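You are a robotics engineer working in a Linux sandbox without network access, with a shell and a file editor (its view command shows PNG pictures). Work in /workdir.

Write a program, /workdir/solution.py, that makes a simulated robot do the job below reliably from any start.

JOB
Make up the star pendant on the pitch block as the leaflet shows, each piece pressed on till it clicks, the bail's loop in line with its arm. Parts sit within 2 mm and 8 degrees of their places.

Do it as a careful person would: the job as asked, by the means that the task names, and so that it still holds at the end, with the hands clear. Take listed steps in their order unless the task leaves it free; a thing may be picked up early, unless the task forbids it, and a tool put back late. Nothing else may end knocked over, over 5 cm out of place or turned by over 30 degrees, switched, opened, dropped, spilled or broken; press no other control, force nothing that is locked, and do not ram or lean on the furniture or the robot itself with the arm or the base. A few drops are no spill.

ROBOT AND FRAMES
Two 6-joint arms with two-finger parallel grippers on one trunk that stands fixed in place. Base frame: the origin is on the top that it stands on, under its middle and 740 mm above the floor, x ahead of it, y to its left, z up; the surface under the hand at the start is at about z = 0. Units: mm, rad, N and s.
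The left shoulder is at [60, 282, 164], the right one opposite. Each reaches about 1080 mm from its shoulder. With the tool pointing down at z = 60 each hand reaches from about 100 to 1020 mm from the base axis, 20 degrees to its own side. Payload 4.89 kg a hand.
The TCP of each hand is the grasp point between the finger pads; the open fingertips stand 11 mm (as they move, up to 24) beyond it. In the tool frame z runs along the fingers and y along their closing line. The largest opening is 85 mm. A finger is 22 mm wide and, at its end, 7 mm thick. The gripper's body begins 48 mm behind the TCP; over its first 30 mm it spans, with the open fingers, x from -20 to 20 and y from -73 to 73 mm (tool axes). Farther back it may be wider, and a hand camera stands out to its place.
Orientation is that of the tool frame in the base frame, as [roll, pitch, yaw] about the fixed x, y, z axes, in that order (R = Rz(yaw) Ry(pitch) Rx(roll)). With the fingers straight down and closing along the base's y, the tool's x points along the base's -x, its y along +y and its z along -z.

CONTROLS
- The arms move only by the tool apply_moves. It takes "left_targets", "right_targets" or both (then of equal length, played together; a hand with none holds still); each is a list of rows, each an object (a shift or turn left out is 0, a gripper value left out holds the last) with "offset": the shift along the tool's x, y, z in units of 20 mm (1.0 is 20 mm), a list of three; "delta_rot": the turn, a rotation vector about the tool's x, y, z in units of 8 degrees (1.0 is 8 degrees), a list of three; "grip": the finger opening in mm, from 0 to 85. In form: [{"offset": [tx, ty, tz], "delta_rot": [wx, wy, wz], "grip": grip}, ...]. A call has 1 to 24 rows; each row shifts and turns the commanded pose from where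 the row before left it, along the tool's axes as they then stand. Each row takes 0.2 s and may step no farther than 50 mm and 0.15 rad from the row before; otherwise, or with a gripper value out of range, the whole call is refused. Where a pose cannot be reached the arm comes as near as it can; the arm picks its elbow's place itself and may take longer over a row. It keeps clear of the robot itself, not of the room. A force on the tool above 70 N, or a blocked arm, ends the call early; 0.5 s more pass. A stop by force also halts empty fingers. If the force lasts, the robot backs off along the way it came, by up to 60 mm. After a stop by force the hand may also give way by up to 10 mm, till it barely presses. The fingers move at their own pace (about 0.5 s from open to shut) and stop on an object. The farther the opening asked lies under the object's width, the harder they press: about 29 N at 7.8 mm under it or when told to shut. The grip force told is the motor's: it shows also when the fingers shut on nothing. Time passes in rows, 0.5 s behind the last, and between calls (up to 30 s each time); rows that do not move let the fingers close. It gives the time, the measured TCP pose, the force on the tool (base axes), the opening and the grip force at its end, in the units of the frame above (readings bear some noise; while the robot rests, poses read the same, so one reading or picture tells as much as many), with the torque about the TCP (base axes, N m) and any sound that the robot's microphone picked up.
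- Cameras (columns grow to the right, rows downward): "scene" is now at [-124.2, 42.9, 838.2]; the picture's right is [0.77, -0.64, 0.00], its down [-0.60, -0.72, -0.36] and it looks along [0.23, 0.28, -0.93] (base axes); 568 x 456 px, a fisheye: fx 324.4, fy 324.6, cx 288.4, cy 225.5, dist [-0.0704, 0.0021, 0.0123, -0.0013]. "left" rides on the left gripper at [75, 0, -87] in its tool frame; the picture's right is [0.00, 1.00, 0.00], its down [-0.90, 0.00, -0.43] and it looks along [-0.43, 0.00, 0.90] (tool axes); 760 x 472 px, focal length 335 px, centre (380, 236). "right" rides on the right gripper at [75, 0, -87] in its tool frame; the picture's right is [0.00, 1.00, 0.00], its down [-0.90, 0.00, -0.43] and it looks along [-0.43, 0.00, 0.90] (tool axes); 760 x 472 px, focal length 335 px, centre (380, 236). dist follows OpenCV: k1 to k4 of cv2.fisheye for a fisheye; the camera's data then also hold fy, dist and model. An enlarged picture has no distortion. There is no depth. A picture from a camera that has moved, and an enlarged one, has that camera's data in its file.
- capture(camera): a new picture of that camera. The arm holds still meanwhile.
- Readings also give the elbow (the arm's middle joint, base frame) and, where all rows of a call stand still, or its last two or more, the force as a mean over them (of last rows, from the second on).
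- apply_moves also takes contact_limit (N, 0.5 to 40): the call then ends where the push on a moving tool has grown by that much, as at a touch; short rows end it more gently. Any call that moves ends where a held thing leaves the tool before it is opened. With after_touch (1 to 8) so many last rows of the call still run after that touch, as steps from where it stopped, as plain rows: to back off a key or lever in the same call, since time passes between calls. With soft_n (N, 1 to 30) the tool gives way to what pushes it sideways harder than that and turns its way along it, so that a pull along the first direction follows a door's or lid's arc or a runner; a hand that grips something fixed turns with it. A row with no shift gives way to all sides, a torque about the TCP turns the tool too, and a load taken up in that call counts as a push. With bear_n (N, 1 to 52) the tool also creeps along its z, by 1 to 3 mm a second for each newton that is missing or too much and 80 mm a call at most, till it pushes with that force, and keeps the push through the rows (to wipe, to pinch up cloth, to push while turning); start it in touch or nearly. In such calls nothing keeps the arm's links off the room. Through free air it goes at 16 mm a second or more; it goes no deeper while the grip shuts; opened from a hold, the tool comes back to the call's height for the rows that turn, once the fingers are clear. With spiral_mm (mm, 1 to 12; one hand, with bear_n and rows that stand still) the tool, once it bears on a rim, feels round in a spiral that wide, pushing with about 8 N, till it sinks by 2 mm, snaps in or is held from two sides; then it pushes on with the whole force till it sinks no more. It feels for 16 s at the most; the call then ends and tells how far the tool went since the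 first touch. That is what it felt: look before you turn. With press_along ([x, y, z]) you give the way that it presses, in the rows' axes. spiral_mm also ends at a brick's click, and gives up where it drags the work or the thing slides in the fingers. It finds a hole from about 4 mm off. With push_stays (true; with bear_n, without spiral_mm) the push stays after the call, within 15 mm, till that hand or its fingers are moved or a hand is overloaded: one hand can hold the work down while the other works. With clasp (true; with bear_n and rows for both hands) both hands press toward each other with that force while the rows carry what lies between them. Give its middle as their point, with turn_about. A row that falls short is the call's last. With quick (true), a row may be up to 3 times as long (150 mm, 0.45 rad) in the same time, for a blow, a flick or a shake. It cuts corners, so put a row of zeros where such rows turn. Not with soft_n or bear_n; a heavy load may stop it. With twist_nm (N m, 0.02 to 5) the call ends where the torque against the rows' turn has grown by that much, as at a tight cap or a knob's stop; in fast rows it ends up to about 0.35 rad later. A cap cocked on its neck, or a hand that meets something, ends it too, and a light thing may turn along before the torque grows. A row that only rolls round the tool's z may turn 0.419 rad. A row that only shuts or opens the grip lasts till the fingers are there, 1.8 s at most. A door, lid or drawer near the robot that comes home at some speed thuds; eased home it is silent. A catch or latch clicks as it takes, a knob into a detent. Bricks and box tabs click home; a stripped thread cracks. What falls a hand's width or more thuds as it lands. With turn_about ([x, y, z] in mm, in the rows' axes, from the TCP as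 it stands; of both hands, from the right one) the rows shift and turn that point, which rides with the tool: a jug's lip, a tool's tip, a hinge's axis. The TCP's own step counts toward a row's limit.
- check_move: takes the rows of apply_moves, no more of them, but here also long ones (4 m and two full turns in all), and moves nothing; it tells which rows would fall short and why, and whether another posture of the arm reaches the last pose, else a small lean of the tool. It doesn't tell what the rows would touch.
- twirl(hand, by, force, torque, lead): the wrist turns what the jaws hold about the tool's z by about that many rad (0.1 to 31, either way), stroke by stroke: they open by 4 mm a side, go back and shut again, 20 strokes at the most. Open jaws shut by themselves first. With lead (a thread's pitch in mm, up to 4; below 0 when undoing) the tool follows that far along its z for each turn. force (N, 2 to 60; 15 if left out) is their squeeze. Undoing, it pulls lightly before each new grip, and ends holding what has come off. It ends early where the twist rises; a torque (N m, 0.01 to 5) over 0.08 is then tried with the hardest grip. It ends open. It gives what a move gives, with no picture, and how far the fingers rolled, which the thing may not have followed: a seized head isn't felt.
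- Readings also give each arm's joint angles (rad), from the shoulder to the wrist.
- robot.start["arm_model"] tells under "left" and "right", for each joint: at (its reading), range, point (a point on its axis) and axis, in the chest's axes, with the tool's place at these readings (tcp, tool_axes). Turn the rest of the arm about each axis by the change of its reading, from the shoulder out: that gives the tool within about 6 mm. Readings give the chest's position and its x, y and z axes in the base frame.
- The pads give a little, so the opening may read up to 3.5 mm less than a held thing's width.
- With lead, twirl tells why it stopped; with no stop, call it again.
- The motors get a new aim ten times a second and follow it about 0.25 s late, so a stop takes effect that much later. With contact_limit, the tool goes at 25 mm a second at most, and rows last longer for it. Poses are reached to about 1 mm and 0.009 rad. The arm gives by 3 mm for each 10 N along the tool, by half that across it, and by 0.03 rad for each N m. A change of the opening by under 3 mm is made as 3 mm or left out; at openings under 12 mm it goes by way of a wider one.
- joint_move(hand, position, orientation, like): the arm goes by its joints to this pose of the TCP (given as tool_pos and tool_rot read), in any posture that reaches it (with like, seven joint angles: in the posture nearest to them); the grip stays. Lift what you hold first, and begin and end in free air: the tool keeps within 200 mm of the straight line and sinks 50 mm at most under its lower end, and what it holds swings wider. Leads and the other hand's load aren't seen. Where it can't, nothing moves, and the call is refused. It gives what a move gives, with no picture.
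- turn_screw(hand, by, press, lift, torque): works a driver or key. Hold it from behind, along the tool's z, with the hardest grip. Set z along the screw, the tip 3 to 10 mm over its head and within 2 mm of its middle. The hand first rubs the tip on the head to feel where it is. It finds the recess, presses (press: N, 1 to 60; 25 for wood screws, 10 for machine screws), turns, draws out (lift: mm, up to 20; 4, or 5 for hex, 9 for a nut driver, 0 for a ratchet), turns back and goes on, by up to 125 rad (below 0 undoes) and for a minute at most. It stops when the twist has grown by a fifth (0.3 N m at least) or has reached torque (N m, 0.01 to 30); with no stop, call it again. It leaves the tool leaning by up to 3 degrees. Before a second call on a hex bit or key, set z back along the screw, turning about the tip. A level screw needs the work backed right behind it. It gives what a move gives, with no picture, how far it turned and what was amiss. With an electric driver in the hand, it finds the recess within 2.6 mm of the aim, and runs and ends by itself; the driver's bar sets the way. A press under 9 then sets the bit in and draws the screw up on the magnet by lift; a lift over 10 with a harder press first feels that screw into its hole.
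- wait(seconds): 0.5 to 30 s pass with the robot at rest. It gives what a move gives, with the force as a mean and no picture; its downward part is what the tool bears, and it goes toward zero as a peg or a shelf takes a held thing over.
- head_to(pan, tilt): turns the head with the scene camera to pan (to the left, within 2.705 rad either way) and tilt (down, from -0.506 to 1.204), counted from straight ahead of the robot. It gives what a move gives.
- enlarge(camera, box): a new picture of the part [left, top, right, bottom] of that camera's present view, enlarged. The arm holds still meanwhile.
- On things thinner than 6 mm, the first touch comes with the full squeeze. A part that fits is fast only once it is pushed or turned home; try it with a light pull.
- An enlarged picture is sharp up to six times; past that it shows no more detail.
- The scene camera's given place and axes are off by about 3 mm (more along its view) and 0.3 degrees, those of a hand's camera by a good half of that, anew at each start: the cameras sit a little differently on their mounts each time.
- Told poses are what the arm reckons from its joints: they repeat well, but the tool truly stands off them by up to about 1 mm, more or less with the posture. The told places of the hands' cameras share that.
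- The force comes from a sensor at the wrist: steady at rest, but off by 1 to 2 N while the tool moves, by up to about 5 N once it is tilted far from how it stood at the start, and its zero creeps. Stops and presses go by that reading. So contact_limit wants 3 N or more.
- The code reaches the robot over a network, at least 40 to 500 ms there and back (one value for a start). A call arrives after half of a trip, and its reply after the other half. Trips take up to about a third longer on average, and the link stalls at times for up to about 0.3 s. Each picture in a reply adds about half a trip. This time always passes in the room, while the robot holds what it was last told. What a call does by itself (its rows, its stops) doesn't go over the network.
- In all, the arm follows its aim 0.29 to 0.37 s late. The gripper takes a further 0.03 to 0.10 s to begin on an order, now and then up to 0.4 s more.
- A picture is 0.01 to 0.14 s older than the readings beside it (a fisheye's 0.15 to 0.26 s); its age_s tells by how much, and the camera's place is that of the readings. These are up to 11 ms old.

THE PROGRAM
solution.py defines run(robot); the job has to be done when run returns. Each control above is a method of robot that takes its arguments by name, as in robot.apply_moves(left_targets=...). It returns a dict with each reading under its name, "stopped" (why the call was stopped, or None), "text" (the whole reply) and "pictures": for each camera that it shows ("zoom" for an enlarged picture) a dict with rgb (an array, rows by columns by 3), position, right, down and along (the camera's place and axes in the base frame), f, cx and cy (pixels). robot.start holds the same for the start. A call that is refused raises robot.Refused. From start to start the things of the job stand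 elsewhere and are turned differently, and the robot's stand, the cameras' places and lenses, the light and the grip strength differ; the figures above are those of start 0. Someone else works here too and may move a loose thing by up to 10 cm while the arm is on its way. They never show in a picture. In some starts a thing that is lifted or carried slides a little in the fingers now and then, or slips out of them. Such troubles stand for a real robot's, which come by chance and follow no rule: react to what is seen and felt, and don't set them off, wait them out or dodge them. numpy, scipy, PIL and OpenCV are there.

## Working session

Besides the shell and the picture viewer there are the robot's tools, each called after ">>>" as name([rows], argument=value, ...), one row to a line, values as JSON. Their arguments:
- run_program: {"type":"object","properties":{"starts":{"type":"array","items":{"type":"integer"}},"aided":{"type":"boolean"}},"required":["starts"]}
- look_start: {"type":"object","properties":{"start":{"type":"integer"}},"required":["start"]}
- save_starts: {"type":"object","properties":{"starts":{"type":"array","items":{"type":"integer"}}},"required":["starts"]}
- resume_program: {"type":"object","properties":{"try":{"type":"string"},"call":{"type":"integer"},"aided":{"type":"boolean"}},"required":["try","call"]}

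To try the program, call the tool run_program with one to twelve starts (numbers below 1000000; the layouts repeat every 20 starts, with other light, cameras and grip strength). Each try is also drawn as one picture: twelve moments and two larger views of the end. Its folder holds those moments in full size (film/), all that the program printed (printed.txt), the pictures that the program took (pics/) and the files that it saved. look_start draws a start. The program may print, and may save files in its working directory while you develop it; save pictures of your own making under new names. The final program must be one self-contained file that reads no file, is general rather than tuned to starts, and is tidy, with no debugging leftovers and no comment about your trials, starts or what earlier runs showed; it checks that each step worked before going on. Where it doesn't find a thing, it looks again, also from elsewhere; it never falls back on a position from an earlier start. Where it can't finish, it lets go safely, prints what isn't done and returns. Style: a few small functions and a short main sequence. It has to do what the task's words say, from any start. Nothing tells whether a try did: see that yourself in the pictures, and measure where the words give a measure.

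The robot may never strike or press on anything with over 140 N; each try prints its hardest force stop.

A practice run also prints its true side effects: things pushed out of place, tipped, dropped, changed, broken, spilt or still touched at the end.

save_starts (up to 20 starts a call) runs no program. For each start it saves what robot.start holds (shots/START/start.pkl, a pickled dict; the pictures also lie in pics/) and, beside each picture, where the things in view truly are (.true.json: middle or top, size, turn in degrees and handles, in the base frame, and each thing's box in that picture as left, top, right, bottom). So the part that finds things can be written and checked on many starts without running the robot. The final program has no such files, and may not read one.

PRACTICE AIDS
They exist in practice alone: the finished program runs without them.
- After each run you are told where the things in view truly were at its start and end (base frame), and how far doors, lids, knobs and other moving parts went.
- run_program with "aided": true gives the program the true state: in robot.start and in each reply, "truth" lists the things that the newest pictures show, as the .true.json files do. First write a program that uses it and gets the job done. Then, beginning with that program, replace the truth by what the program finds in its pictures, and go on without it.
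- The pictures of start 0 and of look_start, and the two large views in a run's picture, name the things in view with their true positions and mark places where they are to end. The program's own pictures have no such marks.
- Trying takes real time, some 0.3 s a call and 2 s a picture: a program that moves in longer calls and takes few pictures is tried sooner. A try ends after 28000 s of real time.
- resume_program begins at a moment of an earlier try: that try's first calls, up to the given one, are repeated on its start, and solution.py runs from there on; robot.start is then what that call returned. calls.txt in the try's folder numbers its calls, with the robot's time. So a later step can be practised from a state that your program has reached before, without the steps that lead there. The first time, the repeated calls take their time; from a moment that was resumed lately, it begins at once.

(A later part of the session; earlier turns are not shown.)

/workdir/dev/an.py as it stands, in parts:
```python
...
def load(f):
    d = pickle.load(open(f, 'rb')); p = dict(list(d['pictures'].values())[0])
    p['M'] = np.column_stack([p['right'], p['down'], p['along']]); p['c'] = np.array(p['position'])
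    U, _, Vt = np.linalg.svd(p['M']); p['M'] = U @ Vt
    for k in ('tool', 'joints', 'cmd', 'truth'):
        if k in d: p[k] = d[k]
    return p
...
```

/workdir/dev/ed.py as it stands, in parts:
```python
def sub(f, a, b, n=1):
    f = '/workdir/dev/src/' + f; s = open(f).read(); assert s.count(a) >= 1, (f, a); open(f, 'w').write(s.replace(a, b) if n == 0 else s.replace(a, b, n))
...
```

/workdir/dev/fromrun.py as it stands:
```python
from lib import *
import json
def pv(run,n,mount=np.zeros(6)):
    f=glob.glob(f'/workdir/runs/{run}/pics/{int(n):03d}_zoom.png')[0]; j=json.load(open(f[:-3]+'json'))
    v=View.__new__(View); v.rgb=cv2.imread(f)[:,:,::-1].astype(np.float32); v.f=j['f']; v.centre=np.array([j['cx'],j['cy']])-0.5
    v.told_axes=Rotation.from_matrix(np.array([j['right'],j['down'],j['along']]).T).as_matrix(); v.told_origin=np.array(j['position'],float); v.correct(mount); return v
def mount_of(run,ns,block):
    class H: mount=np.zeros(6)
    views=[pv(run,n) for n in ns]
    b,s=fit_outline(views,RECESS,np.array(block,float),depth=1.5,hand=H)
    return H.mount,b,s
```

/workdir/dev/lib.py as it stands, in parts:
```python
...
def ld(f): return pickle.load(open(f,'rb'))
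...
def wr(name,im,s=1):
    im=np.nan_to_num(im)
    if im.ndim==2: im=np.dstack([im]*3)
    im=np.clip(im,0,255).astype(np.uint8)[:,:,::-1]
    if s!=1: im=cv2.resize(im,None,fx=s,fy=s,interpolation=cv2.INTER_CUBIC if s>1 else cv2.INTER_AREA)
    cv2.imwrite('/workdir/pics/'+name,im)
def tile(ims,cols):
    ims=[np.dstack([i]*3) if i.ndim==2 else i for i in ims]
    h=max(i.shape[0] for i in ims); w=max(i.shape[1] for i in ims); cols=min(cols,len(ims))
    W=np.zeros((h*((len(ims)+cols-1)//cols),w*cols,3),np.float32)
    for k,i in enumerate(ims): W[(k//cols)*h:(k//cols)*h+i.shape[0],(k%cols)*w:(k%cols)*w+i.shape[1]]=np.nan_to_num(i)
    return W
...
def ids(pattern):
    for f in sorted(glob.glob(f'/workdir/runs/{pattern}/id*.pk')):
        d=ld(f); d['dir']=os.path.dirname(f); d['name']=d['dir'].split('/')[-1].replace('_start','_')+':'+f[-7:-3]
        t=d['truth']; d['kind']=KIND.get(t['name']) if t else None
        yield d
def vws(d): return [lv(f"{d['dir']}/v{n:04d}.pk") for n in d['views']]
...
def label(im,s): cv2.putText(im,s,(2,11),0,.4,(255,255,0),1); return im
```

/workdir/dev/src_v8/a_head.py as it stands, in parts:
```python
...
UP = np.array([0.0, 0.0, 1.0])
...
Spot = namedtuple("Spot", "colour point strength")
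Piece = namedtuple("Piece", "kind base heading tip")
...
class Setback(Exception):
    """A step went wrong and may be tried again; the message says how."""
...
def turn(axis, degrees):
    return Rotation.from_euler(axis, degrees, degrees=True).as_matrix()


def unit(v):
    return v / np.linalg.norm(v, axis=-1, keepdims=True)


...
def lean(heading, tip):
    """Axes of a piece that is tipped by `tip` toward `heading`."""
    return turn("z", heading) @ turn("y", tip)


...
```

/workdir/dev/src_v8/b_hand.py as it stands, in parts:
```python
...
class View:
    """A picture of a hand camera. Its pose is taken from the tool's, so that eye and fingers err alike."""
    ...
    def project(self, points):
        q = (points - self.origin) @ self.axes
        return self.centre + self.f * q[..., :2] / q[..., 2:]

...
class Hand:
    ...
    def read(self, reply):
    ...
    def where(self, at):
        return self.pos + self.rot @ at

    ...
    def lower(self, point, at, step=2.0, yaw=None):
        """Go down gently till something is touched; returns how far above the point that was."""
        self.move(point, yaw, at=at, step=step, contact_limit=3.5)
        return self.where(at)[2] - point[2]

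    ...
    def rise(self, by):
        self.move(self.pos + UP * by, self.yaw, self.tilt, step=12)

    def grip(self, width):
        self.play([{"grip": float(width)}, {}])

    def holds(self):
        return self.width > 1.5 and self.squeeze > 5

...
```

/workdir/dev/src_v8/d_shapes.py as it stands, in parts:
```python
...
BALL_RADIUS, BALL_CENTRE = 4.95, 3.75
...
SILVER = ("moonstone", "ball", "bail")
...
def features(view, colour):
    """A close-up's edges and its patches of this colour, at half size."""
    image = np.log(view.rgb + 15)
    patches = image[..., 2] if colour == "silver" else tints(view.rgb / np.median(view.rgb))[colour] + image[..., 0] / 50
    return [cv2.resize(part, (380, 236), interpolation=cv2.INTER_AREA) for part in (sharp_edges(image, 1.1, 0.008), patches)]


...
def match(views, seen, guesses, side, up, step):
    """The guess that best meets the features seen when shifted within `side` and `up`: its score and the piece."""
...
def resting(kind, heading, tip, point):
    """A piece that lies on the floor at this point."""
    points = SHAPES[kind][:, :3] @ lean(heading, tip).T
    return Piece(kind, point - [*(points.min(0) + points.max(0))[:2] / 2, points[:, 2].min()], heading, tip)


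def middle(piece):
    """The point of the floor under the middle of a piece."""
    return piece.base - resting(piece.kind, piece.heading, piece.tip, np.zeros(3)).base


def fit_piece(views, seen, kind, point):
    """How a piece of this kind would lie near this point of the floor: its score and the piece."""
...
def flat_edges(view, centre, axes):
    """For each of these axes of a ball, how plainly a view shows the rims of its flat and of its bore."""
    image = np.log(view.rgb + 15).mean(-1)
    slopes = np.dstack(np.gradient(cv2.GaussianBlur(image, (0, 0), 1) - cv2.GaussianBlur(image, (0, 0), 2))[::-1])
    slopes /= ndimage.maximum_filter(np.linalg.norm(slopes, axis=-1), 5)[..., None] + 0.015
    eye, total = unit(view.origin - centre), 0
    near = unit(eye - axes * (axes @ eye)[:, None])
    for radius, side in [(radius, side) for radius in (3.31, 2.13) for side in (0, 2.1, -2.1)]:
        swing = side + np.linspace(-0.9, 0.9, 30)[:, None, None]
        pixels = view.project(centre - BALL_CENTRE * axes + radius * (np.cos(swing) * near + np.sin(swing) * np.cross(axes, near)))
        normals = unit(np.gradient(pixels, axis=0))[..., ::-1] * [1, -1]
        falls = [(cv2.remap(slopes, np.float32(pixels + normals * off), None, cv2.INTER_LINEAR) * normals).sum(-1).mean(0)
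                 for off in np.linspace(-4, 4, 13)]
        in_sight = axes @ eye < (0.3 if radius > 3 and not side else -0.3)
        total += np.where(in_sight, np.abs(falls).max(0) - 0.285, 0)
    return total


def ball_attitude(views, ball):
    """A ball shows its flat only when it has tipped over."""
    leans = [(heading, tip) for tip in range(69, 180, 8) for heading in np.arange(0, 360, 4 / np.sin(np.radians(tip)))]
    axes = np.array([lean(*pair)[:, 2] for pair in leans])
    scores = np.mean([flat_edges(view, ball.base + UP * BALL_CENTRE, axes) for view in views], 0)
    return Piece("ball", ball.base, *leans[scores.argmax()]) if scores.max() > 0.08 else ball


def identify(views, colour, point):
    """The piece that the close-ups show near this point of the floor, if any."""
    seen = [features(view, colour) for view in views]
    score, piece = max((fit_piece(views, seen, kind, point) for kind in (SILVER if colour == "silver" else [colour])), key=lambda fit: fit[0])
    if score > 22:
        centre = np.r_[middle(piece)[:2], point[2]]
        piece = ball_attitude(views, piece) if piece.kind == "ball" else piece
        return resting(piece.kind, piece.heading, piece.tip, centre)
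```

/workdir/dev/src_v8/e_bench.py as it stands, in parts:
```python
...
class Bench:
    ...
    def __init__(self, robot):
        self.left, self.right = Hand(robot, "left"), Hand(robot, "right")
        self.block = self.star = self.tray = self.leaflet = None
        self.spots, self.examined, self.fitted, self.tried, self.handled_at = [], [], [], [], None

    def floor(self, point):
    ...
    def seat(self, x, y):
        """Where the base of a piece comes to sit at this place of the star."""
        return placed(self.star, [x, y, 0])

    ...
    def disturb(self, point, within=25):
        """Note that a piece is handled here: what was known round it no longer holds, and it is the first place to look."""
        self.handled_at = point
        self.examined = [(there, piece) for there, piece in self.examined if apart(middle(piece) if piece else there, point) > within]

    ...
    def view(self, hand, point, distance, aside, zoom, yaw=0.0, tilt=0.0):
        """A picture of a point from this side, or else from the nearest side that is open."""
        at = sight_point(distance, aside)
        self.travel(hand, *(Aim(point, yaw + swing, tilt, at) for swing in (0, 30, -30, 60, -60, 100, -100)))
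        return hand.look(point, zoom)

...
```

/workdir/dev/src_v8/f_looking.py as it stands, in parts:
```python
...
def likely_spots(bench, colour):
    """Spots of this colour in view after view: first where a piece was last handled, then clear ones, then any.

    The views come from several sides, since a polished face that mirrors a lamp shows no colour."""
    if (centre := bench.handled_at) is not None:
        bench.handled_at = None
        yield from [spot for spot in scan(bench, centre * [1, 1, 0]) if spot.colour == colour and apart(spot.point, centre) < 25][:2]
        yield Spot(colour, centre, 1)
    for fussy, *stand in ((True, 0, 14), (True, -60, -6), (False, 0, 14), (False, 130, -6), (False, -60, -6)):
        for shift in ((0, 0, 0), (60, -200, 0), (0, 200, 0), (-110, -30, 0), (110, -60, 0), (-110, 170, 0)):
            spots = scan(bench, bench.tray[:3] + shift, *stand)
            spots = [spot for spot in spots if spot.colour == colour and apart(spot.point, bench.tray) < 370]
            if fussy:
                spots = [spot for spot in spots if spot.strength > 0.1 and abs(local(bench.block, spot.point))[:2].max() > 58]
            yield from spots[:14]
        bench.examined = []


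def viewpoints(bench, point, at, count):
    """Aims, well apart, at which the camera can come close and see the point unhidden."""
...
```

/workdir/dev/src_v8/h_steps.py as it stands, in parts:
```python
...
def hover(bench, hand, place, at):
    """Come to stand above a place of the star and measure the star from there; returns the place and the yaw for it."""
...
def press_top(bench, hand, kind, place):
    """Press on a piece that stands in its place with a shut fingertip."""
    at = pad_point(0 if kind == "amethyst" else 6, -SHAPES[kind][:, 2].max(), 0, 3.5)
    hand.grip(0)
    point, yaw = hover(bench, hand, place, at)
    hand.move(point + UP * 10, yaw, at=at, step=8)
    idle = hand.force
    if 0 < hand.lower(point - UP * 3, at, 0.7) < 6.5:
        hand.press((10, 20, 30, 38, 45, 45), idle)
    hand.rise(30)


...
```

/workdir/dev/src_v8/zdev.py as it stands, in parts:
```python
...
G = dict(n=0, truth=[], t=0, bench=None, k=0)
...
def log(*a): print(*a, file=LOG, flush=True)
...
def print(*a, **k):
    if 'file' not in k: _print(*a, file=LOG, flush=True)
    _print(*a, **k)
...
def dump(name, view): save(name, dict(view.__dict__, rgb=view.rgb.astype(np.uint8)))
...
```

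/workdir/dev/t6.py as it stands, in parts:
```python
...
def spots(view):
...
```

```bash
cd /workdir/dev; cat > q6.py <<'E'
from fromrun import *
run='045_start507'; m=ld('m507.pk'); ims=[]
for ns,p in (((704,708,712),[380.3,-308.7,0]),((761,765,769),[279,140,23.7])):
    vs=[pv(run,n,m) for n in ns]; p=np.array(p,float)
    seen=[features(v,'silver') for v in vs]
    for k in SILVER:
        sc,pc=fit_piece(vs,seen,k,p); print('  ',k,round(sc,1),pc.base,pc.heading,pc.tip)
        if k=='ball': ball=pc
    print(ball_attitude(vs,ball))
    for v,s in zip(vs,seen):
        print('single',fit_piece([v],[s],'ball',p))
        c=ball.base+UP*BALL_CENTRE; px=v.project(c); r=v.f*BALL_RADIUS/((c-v.origin)@v.axes[:,2])
        im=v.rgb.copy(); 
        eye=unit(v.origin-c); a=unit(np.cross(eye,[1,0,0])); b=np.cross(eye,a)
        for t in np.arange(0,6.28,.15): cv2.circle(im,tuple(np.rint(v.project(c+BALL_RADIUS*(a*np.cos(t)+b*np.sin(t)))).astype(int)),0,(0,255,0),1)
        ims.append(cv2.resize(cv2.getRectSubPix(im,(200,200),tuple(map(float,px))),(500,500),interpolation=cv2.INTER_CUBIC))
wr('w.png',tile(ims,3))
E
python q6.py
```

```text
   moonstone 9.8 [ 380.5  -308.65   -1.85] 0 0
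   ball 50.6 [ 380.35 -308.8     0.65] 0 0
   bail -18.0 [ 380.8  -308.7    -0.05] 162.0 0
Piece(kind='ball', base=array([ 380.35, -308.8 ,    0.65]), heading=0, tip=0)
single (np.float32(45.308422), Piece(kind='ball', base=array([ 380.55, -308.65,    0.4 ]), heading=0, tip=0))
single (np.float32(75.1339), Piece(kind='ball', base=array([ 381.35, -308.95,   -1.35]), heading=0, tip=0))
single (np.float32(73.72056), Piece(kind='ball', base=array([ 380.1 , -309.55,   -0.95]), heading=0, tip=0))
   moonstone 4.0 [275.45 139.75  21.9 ] 0 0
   ball 31.1 [276.3  139.7   23.15] 0 0
   bail -27.5 [276.85 139.1   23.6 ] 24.0 0
Piece(kind='ball', base=array([276.3 , 139.7 ,  23.15]), heading=np.float64(100.96340937333851), tip=149)
single (np.float32(42.131077), Piece(kind='ball', base=array([276.3 , 139.75,  24.1 ]), heading=0, tip=0))
single (np.float32(47.521996), Piece(kind='ball', base=array([276.45, 139.95,  23.3 ]), heading=0, tip=0))
single (np.float32(42.927414), Piece(kind='ball', base=array([276.1 , 140.25,  23.6 ]), heading=0, tip=0))
```

View /workdir/pics/w.png

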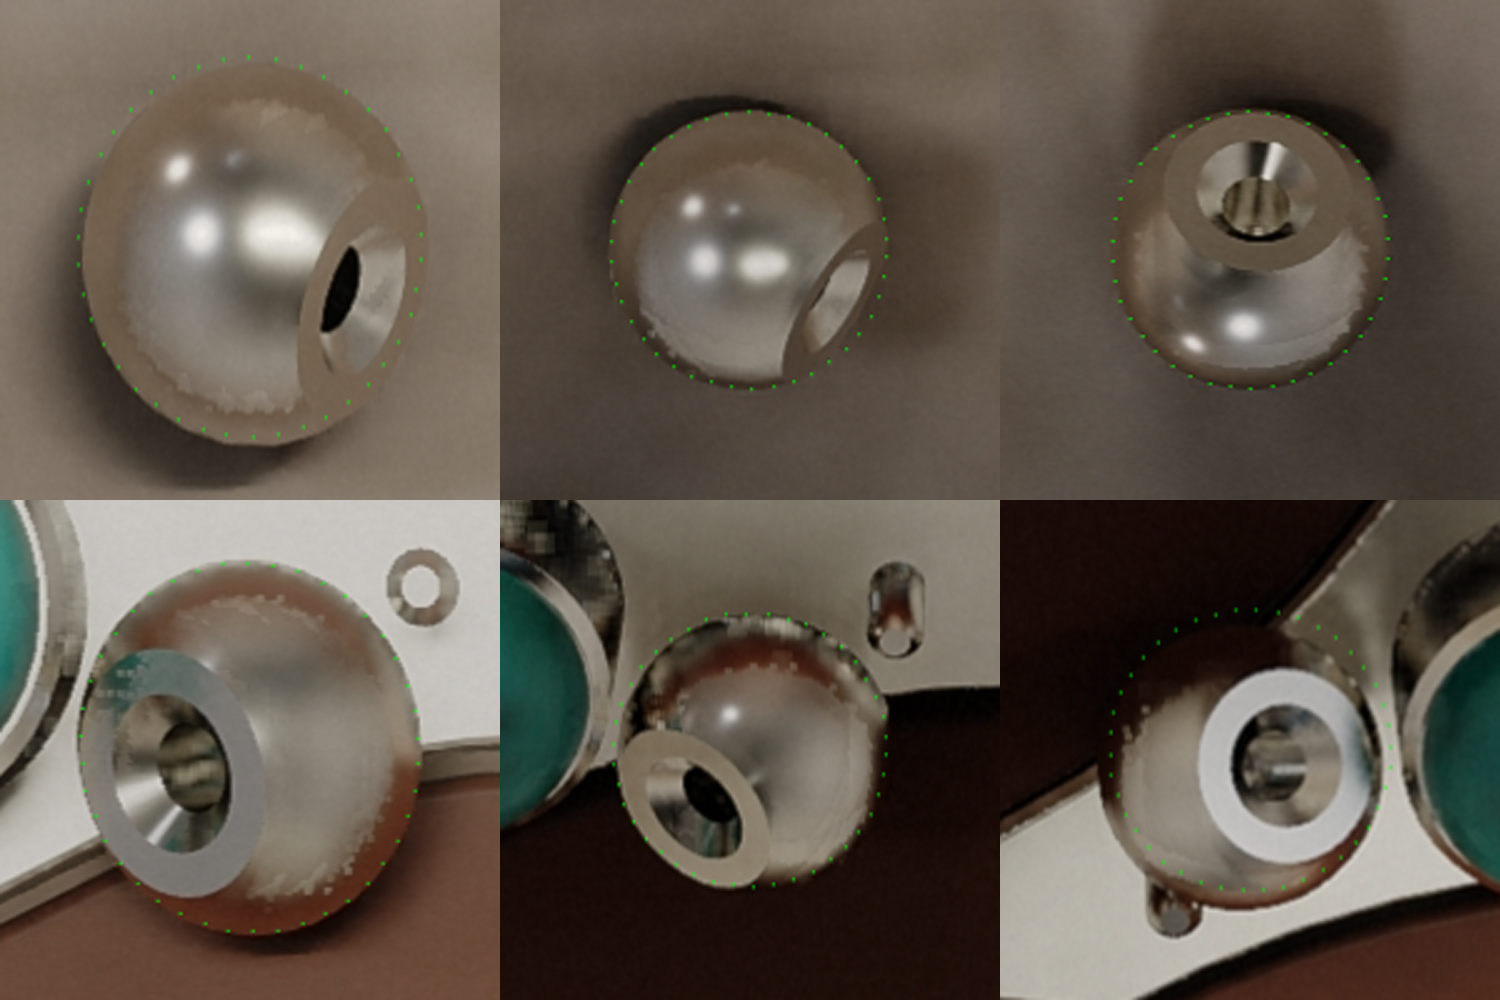

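```bash
cd /workdir/dev; cat > q7.py <<'E'
from fromrun import *
import multiprocessing as mp
cv2.setNumThreads(1)
D=[d for d in ids('0[234]*') if d['kind']=='ball' and d['colour']=='silver' and d['views'] and d['piece'] and d['piece'][0]=='ball' and int(d['name'][:3])>=22]
def small(v,c):
    px=v.project(c); x,y=(np.rint(px)-130).astype(int); big=cv2.copyMakeBorder(v.rgb,200,200,200,200,cv2.BORDER_REPLICATE)
    return dict(v.__dict__,rgb=big[y+200:y+460,x+200:x+460].astype(np.uint8),centre=v.centre-[x,y])
def one(vs,p):
    seen=[features(v,'silver') for v in vs]
    _,b=match(vs,seen,[resting('ball',0,0,p)],2,1.25,.25); sc,b=match(vs,seen,[resting('ball',0,0,middle(b))],.8,.6,.05)
    return dict(views=[small(v,b.base+UP*BALL_CENTRE) for v in vs],base=b.base,score=sc)
def f(d):
    p=middle(Piece(*d['piece'])); p[2]=d['point'][2]
    return dict(one(vws(d),p),name=d['name'],tilt=d['truth']['tilt'],old=d['piece'][2:])
if __name__=='__main__':
    with mp.Pool(2) as P: R=P.map(f,D)
    m=ld('m507.pk')
    R.append(dict(one([pv('045_start507',n,m) for n in (704,708,712)],np.array([380.3,-308.7,0])),name='507a',tilt=117,old=(0,0)))
    R.append(dict(one([pv('045_start507',n,m) for n in (761,765,769)],np.array([276.3,139.7,23.7])),name='507b',tilt=150,old=(100,149)))
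    pickle.dump(R,open('balls2.pk','wb')); print(len(R),sum(r['tilt']>45 for r in R))
    for r in R:
        if (r['tilt']>45)!=(r['old'][1]>0) or abs(r['tilt']-r['old'][1])>25: print(r['name'],r['tilt'],r['old'],len(r['views']))
E
time python q7.py
```

```text
365 53
025_220:0558 0 (np.float64(357.1538295121003), 77) 3
025_230:0428 0 (np.float64(293.1153925626574), 85) 3
034_247:0416 85 (0, 0) 3
034_257:0751 66 (0, 0) 3
038_402:0646 0 (np.float64(292.4007250313929), 93) 3
038_402:0669 85 (0, 0) 3
044_469:0786 120 (0, 0) 3
507a 117 (0, 0) 3
real	0m40.585s
user	1m13.839s
sys	0m3.432s
```

```bash
cd /workdir/dev; cat > q8.py <<'E'
from lib import *
R=ld('balls2.pk')
def V(d):
    v=View.__new__(View); v.__dict__.update(d); v.rgb=v.rgb.astype(np.float32); return v
ims=[]
for r in R:
    if r['name'] in sys.argv[1:]:
        ims+=[label(cv2.resize(v['rgb'][45:215,45:215],(300,300),interpolation=cv2.INTER_CUBIC),f"{r['name']} {r['tilt']} z{r['base'][2]:.1f}") for v in r['views']]
wr('w.png',tile(ims,6))
E
python q8.py 025_220:0558 025_230:0428 034_247:0416 034_257:0751 038_402:0646 038_402:0669 044_469:0786 507a
```

```text
(no output)
```

View /workdir/pics/w.png

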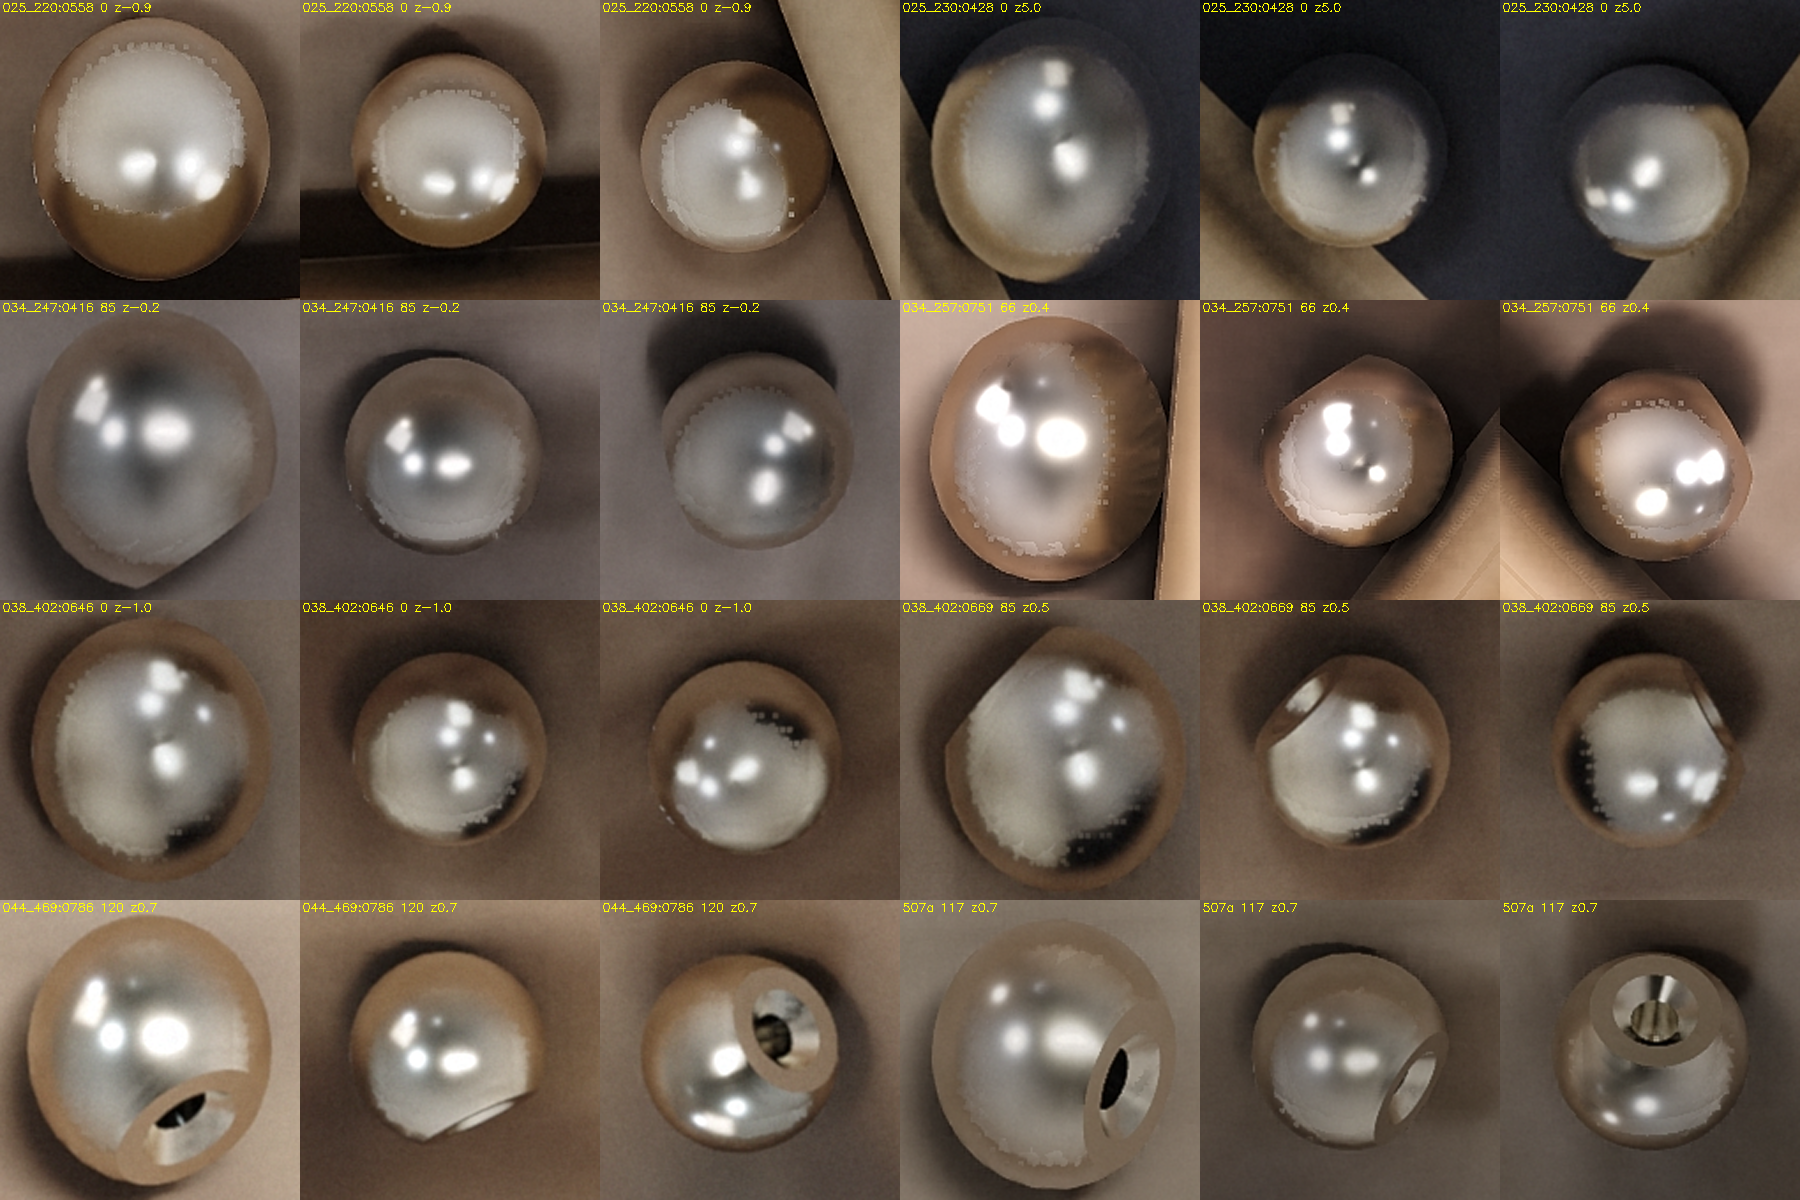

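```bash
cd /workdir/dev; cat > q9.py <<'E'
from lib import *
import multiprocessing as mp
cv2.setNumThreads(1)
R=ld('balls2.pk')
def V(d):
    v=View.__new__(View); v.__dict__.update(d); v.rgb=v.rgb.astype(np.float32); return v
leans = [(heading, tip) for tip in range(61, 180, 8) for heading in np.arange(0, 360, 4 / np.sin(np.radians(tip)))]
axes = np.array([lean(*pair)[:, 2] for pair in leans])
def arcs(view, centre, eps, mode, offs):
    image = np.log(view.rgb + 15)
    image = image.mean(-1) if mode=='grey' else image[...,2] if mode=='blue' else 1.6*image[...,2]-0.6*image[...,0]
    slopes = np.dstack(np.gradient(cv2.GaussianBlur(image, (0, 0), 1) - cv2.GaussianBlur(image, (0, 0), 2))[::-1])
    slopes /= ndimage.maximum_filter(np.linalg.norm(slopes, axis=-1), 5)[..., None] + eps
    eye, out = unit(view.origin - centre), []
    near = unit(eye - axes * (axes @ eye)[:, None])
    for radius, side in [(radius, side) for radius in (3.31, 2.13) for side in (0, 2.1, -2.1)]:
        swing = side + np.linspace(-0.9, 0.9, 30)[:, None, None]
        pixels = view.project(centre - BALL_CENTRE * axes + radius * (np.cos(swing) * near + np.sin(swing) * np.cross(axes, near)))
        normals = unit(np.gradient(pixels, axis=0))[..., ::-1] * [1, -1]
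        falls = [(cv2.remap(slopes, np.float32(pixels + normals * off), None, cv2.INTER_LINEAR) * normals).sum(-1).mean(0) for off in offs]
        out.append(np.abs(falls).max(0))
    return np.array(out+[axes@eye],np.float16)
VAR={'g15':(.015,'grey',np.linspace(-4,4,13)),'g6':(.006,'grey',np.linspace(-4,4,13)),'b15':(.015,'blue',np.linspace(-4,4,13)),'b6':(.006,'blue',np.linspace(-4,4,13)),'g3':(.003,'grey',np.linspace(-4,4,13))}
def f(r): return {k:np.array([arcs(V(v),r['base']+UP*BALL_CENTRE,*a) for v in r['views']]) for k,a in VAR.items()}
if __name__=='__main__':
    z=np.array([r['base'][2]-min((0,6,23.7),key=lambda f:abs(f-r['base'][2])) for r in R]); t=np.array([r['tilt']>45 for r in R])
    print('up',np.percentile(z[~t],[0,1,5,25,50,75,95,99,100]),'tipped',np.percentile(z[t],[0,2,5,10,25,50,75,100]))
    with mp.Pool(2) as P: A=P.map(f,R)
    pickle.dump(dict(A=A,z=z,t=t,leans=leans),open('arcs.pk','wb'))
E
time python q9.py
```

```text
up [-1.85 -1.85 -1.65 -1.05 -0.75 -0.35  0.25  0.54  0.9 ] tipped [-0.55 -0.5  -0.45 -0.25  0.1   0.4   0.85  1.55]
real	2m52.513s
user	5m40.335s
sys	0m0.722s
```

```bash
cd /workdir/dev; cat > q10.py <<'E'
import pickle, numpy as np, itertools
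D=pickle.load(open('arcs.pk','rb')); R=pickle.load(open('balls2.pk','rb')); A,z,t,leans=D['A'],D['z'],D['t'],np.array(D['leans'])
tilt=np.array([r['tilt'] for r in R])
def score(a,c,c2,lo,l1,l2,tipmin=69):
    a=a.astype(np.float32); d=a[:,6]; s=0
    for k in range(6):
        s=s+np.where(d<(l1 if k==0 else l2),np.maximum(a[:,k]-(c if k==0 else c2),-lo),0)
    s=s.mean(0); s[leans[:,1]<tipmin]=-9
    return s.max(),s.argmax()
out=[]
for var in A[0]:
    base={'g15':.285,'b15':.31,'g6':.36,'b6':.39,'g3':.41}[var]
    for dc,dc2,lo in itertools.product((-.06,0,.06),(-.09,-.06,-.03,0,.03),(1,.05)):
        S=np.array([score(a[var],base+dc,base+dc2,lo,.3,-.3) for a in A]); s=S[:,0]; off=(abs(leans[S[:,1].astype(int),1]-tilt)>20)[t].sum()
        for w in (0,.04,.08):
            x=s+w*z; th=np.sort(x)[None]
            cost=(x[t,None]<th).sum(0)*2+(x[~t,None]>=th).sum(0)
            soft=np.mean(1/(1+np.exp((x[t,None]-x[~t])/(0.7*x[~t].std()))))
            i=cost.argmin(); out.append((round(float(soft),4),cost[i],var,round(base+dc,3),round(base+dc2,3),lo,w,round(float(th[0,i]),3),(x[t]<th[0,i]).sum(),(x[~t]>=th[0,i]).sum(),off))
for o in sorted(out)[:14]: print(*o)
print(); 
for o in sorted(out,key=lambda o:o[1])[:10]: print(*o)
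print()
for o in out:
    if o[2:6]==('g15',.285,.285,1): print(*o)
E
time python q10.py
```

```text
0.0036 5 b15 0.25 0.28 1 0.04 0.086 1 3 0
0.0041 5 b15 0.25 0.34 0.05 0.04 0.087 1 3 0
0.0045 6 b15 0.31 0.28 1 0.04 0.038 0 6 0
0.0051 4 b15 0.25 0.28 1 0.08 0.108 2 0 0
0.0053 6 g15 0.285 0.285 1 0.04 0.063 1 4 1
0.0058 7 b15 0.31 0.34 0.05 0.04 0.069 2 3 2
0.0063 5 b15 0.25 0.31 1 0.04 0.07 1 3 2
0.0067 7 g15 0.225 0.315 0.05 0.04 0.157 3 1 0
0.007 4 b15 0.25 0.34 0.05 0.08 0.105 2 0 0
0.0071 5 b15 0.37 0.28 1 0.04 0.018 0 5 1
0.0071 5 g15 0.225 0.285 1 0.08 0.119 2 1 0
0.0071 7 g15 0.225 0.285 1 0.04 0.097 1 5 0
0.0072 6 b6 0.33 0.39 0.05 0.04 0.086 2 2 1
0.0072 10 b15 0.31 0.25 1 0.04 0.09 3 4 0

0.0051 4 b15 0.25 0.28 1 0.08 0.108 2 0 0
0.01 4 b15 0.25 0.31 1 0.08 0.076 0 4 2
0.007 4 b15 0.25 0.34 0.05 0.08 0.105 2 0 0
0.0071 5 g15 0.225 0.285 1 0.08 0.119 2 1 0
0.0074 5 g15 0.225 0.315 0.05 0.08 0.135 2 1 0
0.0079 5 g15 0.285 0.285 1 0.08 0.073 1 3 1
0.0036 5 b15 0.25 0.28 1 0.04 0.086 1 3 0
0.0063 5 b15 0.25 0.31 1 0.04 0.07 1 3 2
0.0041 5 b15 0.25 0.34 0.05 0.04 0.087 1 3 0
0.0085 5 b15 0.31 0.31 1 0.04 0.038 1 3 2

0.0169 12 g15 0.285 0.285 1 0 0.095 5 2 1
0.0053 6 g15 0.285 0.285 1 0.04 0.063 1 4 1
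0.0079 5 g15 0.285 0.285 1 0.08 0.073 1 3 1
real	0m5.093s
user	0m4.962s
sys	0m0.200s
```

```bash
cd /workdir/dev; cat > q11.py <<'E'
exec(open('q10.py').read().split('out=[]')[0])
np.set_printoptions(precision=3,suppress=True,linewidth=200)
for c,c2,w in ((.27,.27,.06),(.28,.28,.06),(.25,.28,.06),(.25,.29,.06),(.25,.3,.06)):
    s=np.array([score(a['b15'],c,c2,1,.3,-.3)[0] for a in A])+w*z
    print(c,c2,w,'up',np.sort(s[~t])[-9:],'tip',np.sort(s[t])[:7], s[-2:])
E
python q11.py
```

```text
0.27 0.27 0.06 up [0.06  0.066 0.072 0.075 0.078 0.079 0.084 0.091 0.1  ] tip [0.067 0.068 0.106 0.106 0.121 0.128 0.189] [0.246 0.292]
0.28 0.28 0.06 up [0.048 0.051 0.052 0.054 0.064 0.068 0.069 0.076 0.081] tip [0.061 0.061 0.085 0.096 0.099 0.114 0.161] [0.203 0.232]
0.25 0.28 0.06 up [0.062 0.073 0.078 0.081 0.082 0.089 0.091 0.094 0.096] tip [0.081 0.081 0.115 0.119 0.126 0.134 0.191] [0.233 0.262]
0.25 0.29 0.06 up [0.06  0.064 0.065 0.073 0.078 0.078 0.08  0.089 0.091] tip [0.081 0.081 0.081 0.119 0.126 0.134 0.141] [0.199 0.212]
0.25 0.3 0.06 up [0.058 0.058 0.06  0.061 0.063 0.073 0.078 0.089 0.091] tip [0.062 0.081 0.081 0.092 0.119 0.126 0.134] [0.166 0.162]
```

```bash
cd /workdir/dev; python - <<'E'
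from ed import *
sub('d_shapes.py','''    image = np.log(view.rgb + 15).mean(-1)
    slopes''','''    image = np.log(view.rgb[..., 2] + 15)
    slopes''')
sub('d_shapes.py','- 0.285, 0)','- 0.28, 0)')
sub('d_shapes.py','''def ball_attitude(views, ball):
    """A ball shows its flat only when it has tipped over."""''','''def ball_attitude(views, ball, floor):
    """A ball shows its flat only when it has tipped over, and then it also lies a little higher."""''')
sub('d_shapes.py','if scores.max() > 0.08 else ball','if scores.max() + 0.06 * (ball.base - floor)[2] > 0.075 else ball')
sub('d_shapes.py','ball_attitude(views, piece) if','ball_attitude(views, piece, point) if')
sub('e_bench.py','''        self.spots, self.examined, self.fitted, self.tried, self.handled_at = [], [], [], [], None
''','''        self.spots, self.examined, self.fitted, self.tried = [], [], [], []
        self.handled_at = self.missed_at = None
''')
sub('f_looking.py','''    The views come from several sides, since a polished face that mirrors a lamp shows no colour."""
''','''    The views come from several sides, since a polished face that mirrors a lamp shows no colour. Against the star
    a piece may not show at all, so points round a missed place, and in the end all over the star, count as spots."""
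    if (centre := bench.missed_at) is not None:
        bench.missed_at = None
        yield from (Spot(colour, centre + [x, y, 0], 1) for x in (-7, 7) for y in (-7, 7))
''')
sub('f_looking.py','''        bench.examined = []

''','''        bench.examined = []
    yield from (Spot(colour, bench.seat(x, y), 1) for x in range(-56, 57, 14) for y in range(-56, 57, 14) if abs(x * y) < 400)

''')
sub('h_steps.py','''    point, yaw = hover(bench, hand, place, at)
    if not hand.holds():
        raise Setback(f"the {kind} slipped out of the fingers")
    hand.clicked = False
    bench.disturb(point)
''','''    point, yaw = hover(bench, hand, place, at)
    bench.disturb(point)
    bench.missed_at, hand.clicked = point, False
    if not hand.holds():
        raise Setback(f"the {kind} slipped out of the fingers")
''')
sub('h_steps.py','''    bench.handled_at = None
''','''    bench.handled_at = bench.missed_at = None
''')
E
cat rs.py build.sh; cat e30.py; for r in ../runs/044_start4*; do echo $r $(grep -e '=== .*ball (0, 41' $r/log.txt | cut -d' ' -f2,3) $(grep -c Trying $r/log.txt); done
```

```text
import subprocess, sys
# rs.py RUN CALL : continue the job from a fit_in snapshot
run, n = sys.argv[1], int(sys.argv[2])
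st = subprocess.run(['python', 'mkstate.py', f'/workdir/runs/{run}/f{n:04d}.pk'], capture_output=True, text=True).stdout
count = sys.argv[3] if len(sys.argv) > 3 else '1'
open('e15.py', 'w').write('\n' + st + f'''
def main(robot):
    b = Bench(robot); restore(b, STATE)
    for h in (b.left, b.right): h.read(robot.start); h.asked = h.yaw, h.tilt
    for step in LEAFLET_STEPS[len(b.fitted):][:{count}]: fit_in(b, *step)
''')
subprocess.run(['./build.sh', 'e15.py'])
#!/bin/bash
cd /workdir/dev; cat src/[a-y]_*.py src/zdev.py "$@" > ../solution.py; python -m py_compile ../solution.py

G['cap'] = 4000
def kind_of(name): return next(k for k in WIDTHS if k in name)
def scatter(bench, rng):
    hand = bench.right
    scan(bench, bench.tray[:3]); things = [dict(t) for t in G['truth'] if t['size'][0] < 30]
    order = sorted(things, key=lambda t: rng.random() - (kind_of(t['name']) in ('bail', 'moonstone', 'amethyst')) * 0.4)
    for t in order[:9]:
        kind = kind_of(t['name']); c = np.array(t['centre'], float)
        try:
            hand.grip(30)
            piece = examine(bench, Spot(colour_of(kind), c, 1)) if t['tilt'] > 20 and kind != 'ball' else Piece(kind, bench.floor(c), 0, 0)
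            if not piece: continue
            if apart(bench.pins(), c).min() < 3: continue
            grasp = choose(bench, piece, carrying_grasps(bench, piece)[::3])
            if not grasp: continue
            grasp = pick(bench, piece, grasp); h = height_of(piece, grasp, grasp.tilt)
            r = 11 if kind == 'amethyst' else 8 if piece.tip else 6.5
            for _ in range(300):
                q = rng.uniform(-1, 1, 2) * [120, 100]
                if rng.random() < 0.12: q = np.sign(q) * ([89, 69] - rng.uniform(r, r + 8, 2))
                p = placed(bench.tray, [*q, 0])
                if not ((abs(q) < [89 - r, 69 - r]).all() or (abs(q) > [95 + r, 75 + r]).any()): continue
                if min(apart(p, o['centre']) - (11 if o['name'] == 'amethyst' else 6.5) for o in things if o is not t) < r + 1: continue
                if local(bench.leaflet, p)[0] > -25 or (abs(local(bench.block, p))[:2] < [68 + 15, 79 + 15]).all(): continue
                yaw = hand.bearing(p) + rng.uniform(-140, 140); tilt = 55 * (rng.random() < 0.2 and kind != 'ball')
                floor = bench.floor(p); obst = bench.obstacles(cloud(piece))
                z = next((z for z in range(1, 22) if gripper_gap(obst, tool_pose(floor + UP * (h + z), yaw, tilt, grasp.at), grasp.width, grasp.width + 7) > 1.5), None)
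                if z and bench.route(hand, Aim(floor + UP * (h + 50), yaw, tilt, grasp.at)): break
            bench.travel(hand, Aim(floor + UP * (h + 50), yaw, tilt, grasp.at))
            hand.move(floor + UP * (h + z + 8), at=grasp.at, step=15)
            hand.lower(floor + UP * (h + z), grasp.at, 3)
            hand.grip(max(hand.width + 7, 12)); hand.rise(45); hand.move(floor + UP * 80, tilt=0, at=grasp.at)
            bench.spots = [s for s in bench.spots if apart(s.point, c) > 8] + [Spot(colour_of(kind), floor + UP * 6, 1)]; t['centre'] = floor
        except Setback as e:
            log('scatter setback', e); free_hands(bench)
    bench.spots, bench.examined, bench.handled_at = [], [], None
    log('SCATTERED')
_seat_star = seat_star
def seat_star(bench):
    _seat_star(bench)
    if not bench.fitted:
        seed = int(abs(bench.right.mount).sum() * 1e5); np.random.seed(seed)
        scatter(bench, np.random.default_rng(seed))
../runs/044_start461 #530 t704 1
../runs/044_start463 0
../runs/044_start464 #1145 t1619 9
../runs/044_start465 #608 t993 1
../runs/044_start466 #731 t1272 3
../runs/044_start467 #805 t1277 1
../runs/044_start469 #661 t1097 3
../runs/044_start470 #618 t956 0
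../runs/044_start472 #833 t1154 1
../runs/044_start475 #610 t853 1
../runs/044_start476 #732 t954 1
../runs/044_start478 #513 t783 1
```

```bash
cd /workdir/dev; cat > e31.py <<'E'

G['cap'] = 3300; G['dropped'] = set()
_press_on = press_on
def press_on(bench, hand, kind, place, at):
    rng = np.random.default_rng(int(abs(bench.right.mount).sum() * 1e5) + len(bench.fitted))
    if place in G['dropped'] or rng.random() > dict(ball=0.75, moonstone=0.5, bail=0.5, amethyst=0.2).get(kind, 0.25):
        return _press_on(bench, hand, kind, place, at)
    G['dropped'].add(place)
    point, yaw = hover(bench, hand, place, at)
    bench.disturb(point); bench.missed_at = point
    off = turn('z', rng.uniform(0, 360))[:, 0] * rng.uniform(4, 10)
    hand.lower(point + off + UP * 12, at, 4, yaw); hand.lower(point + off + UP * 1, at, 1.5)
    hand.grip(max(hand.width + 6, 12)); hand.rise(30)
    log('DROPPED', kind, place, off)
    raise Setback('dropped on purpose')
E
./build.sh e31.py
```

```text
(no output)
```

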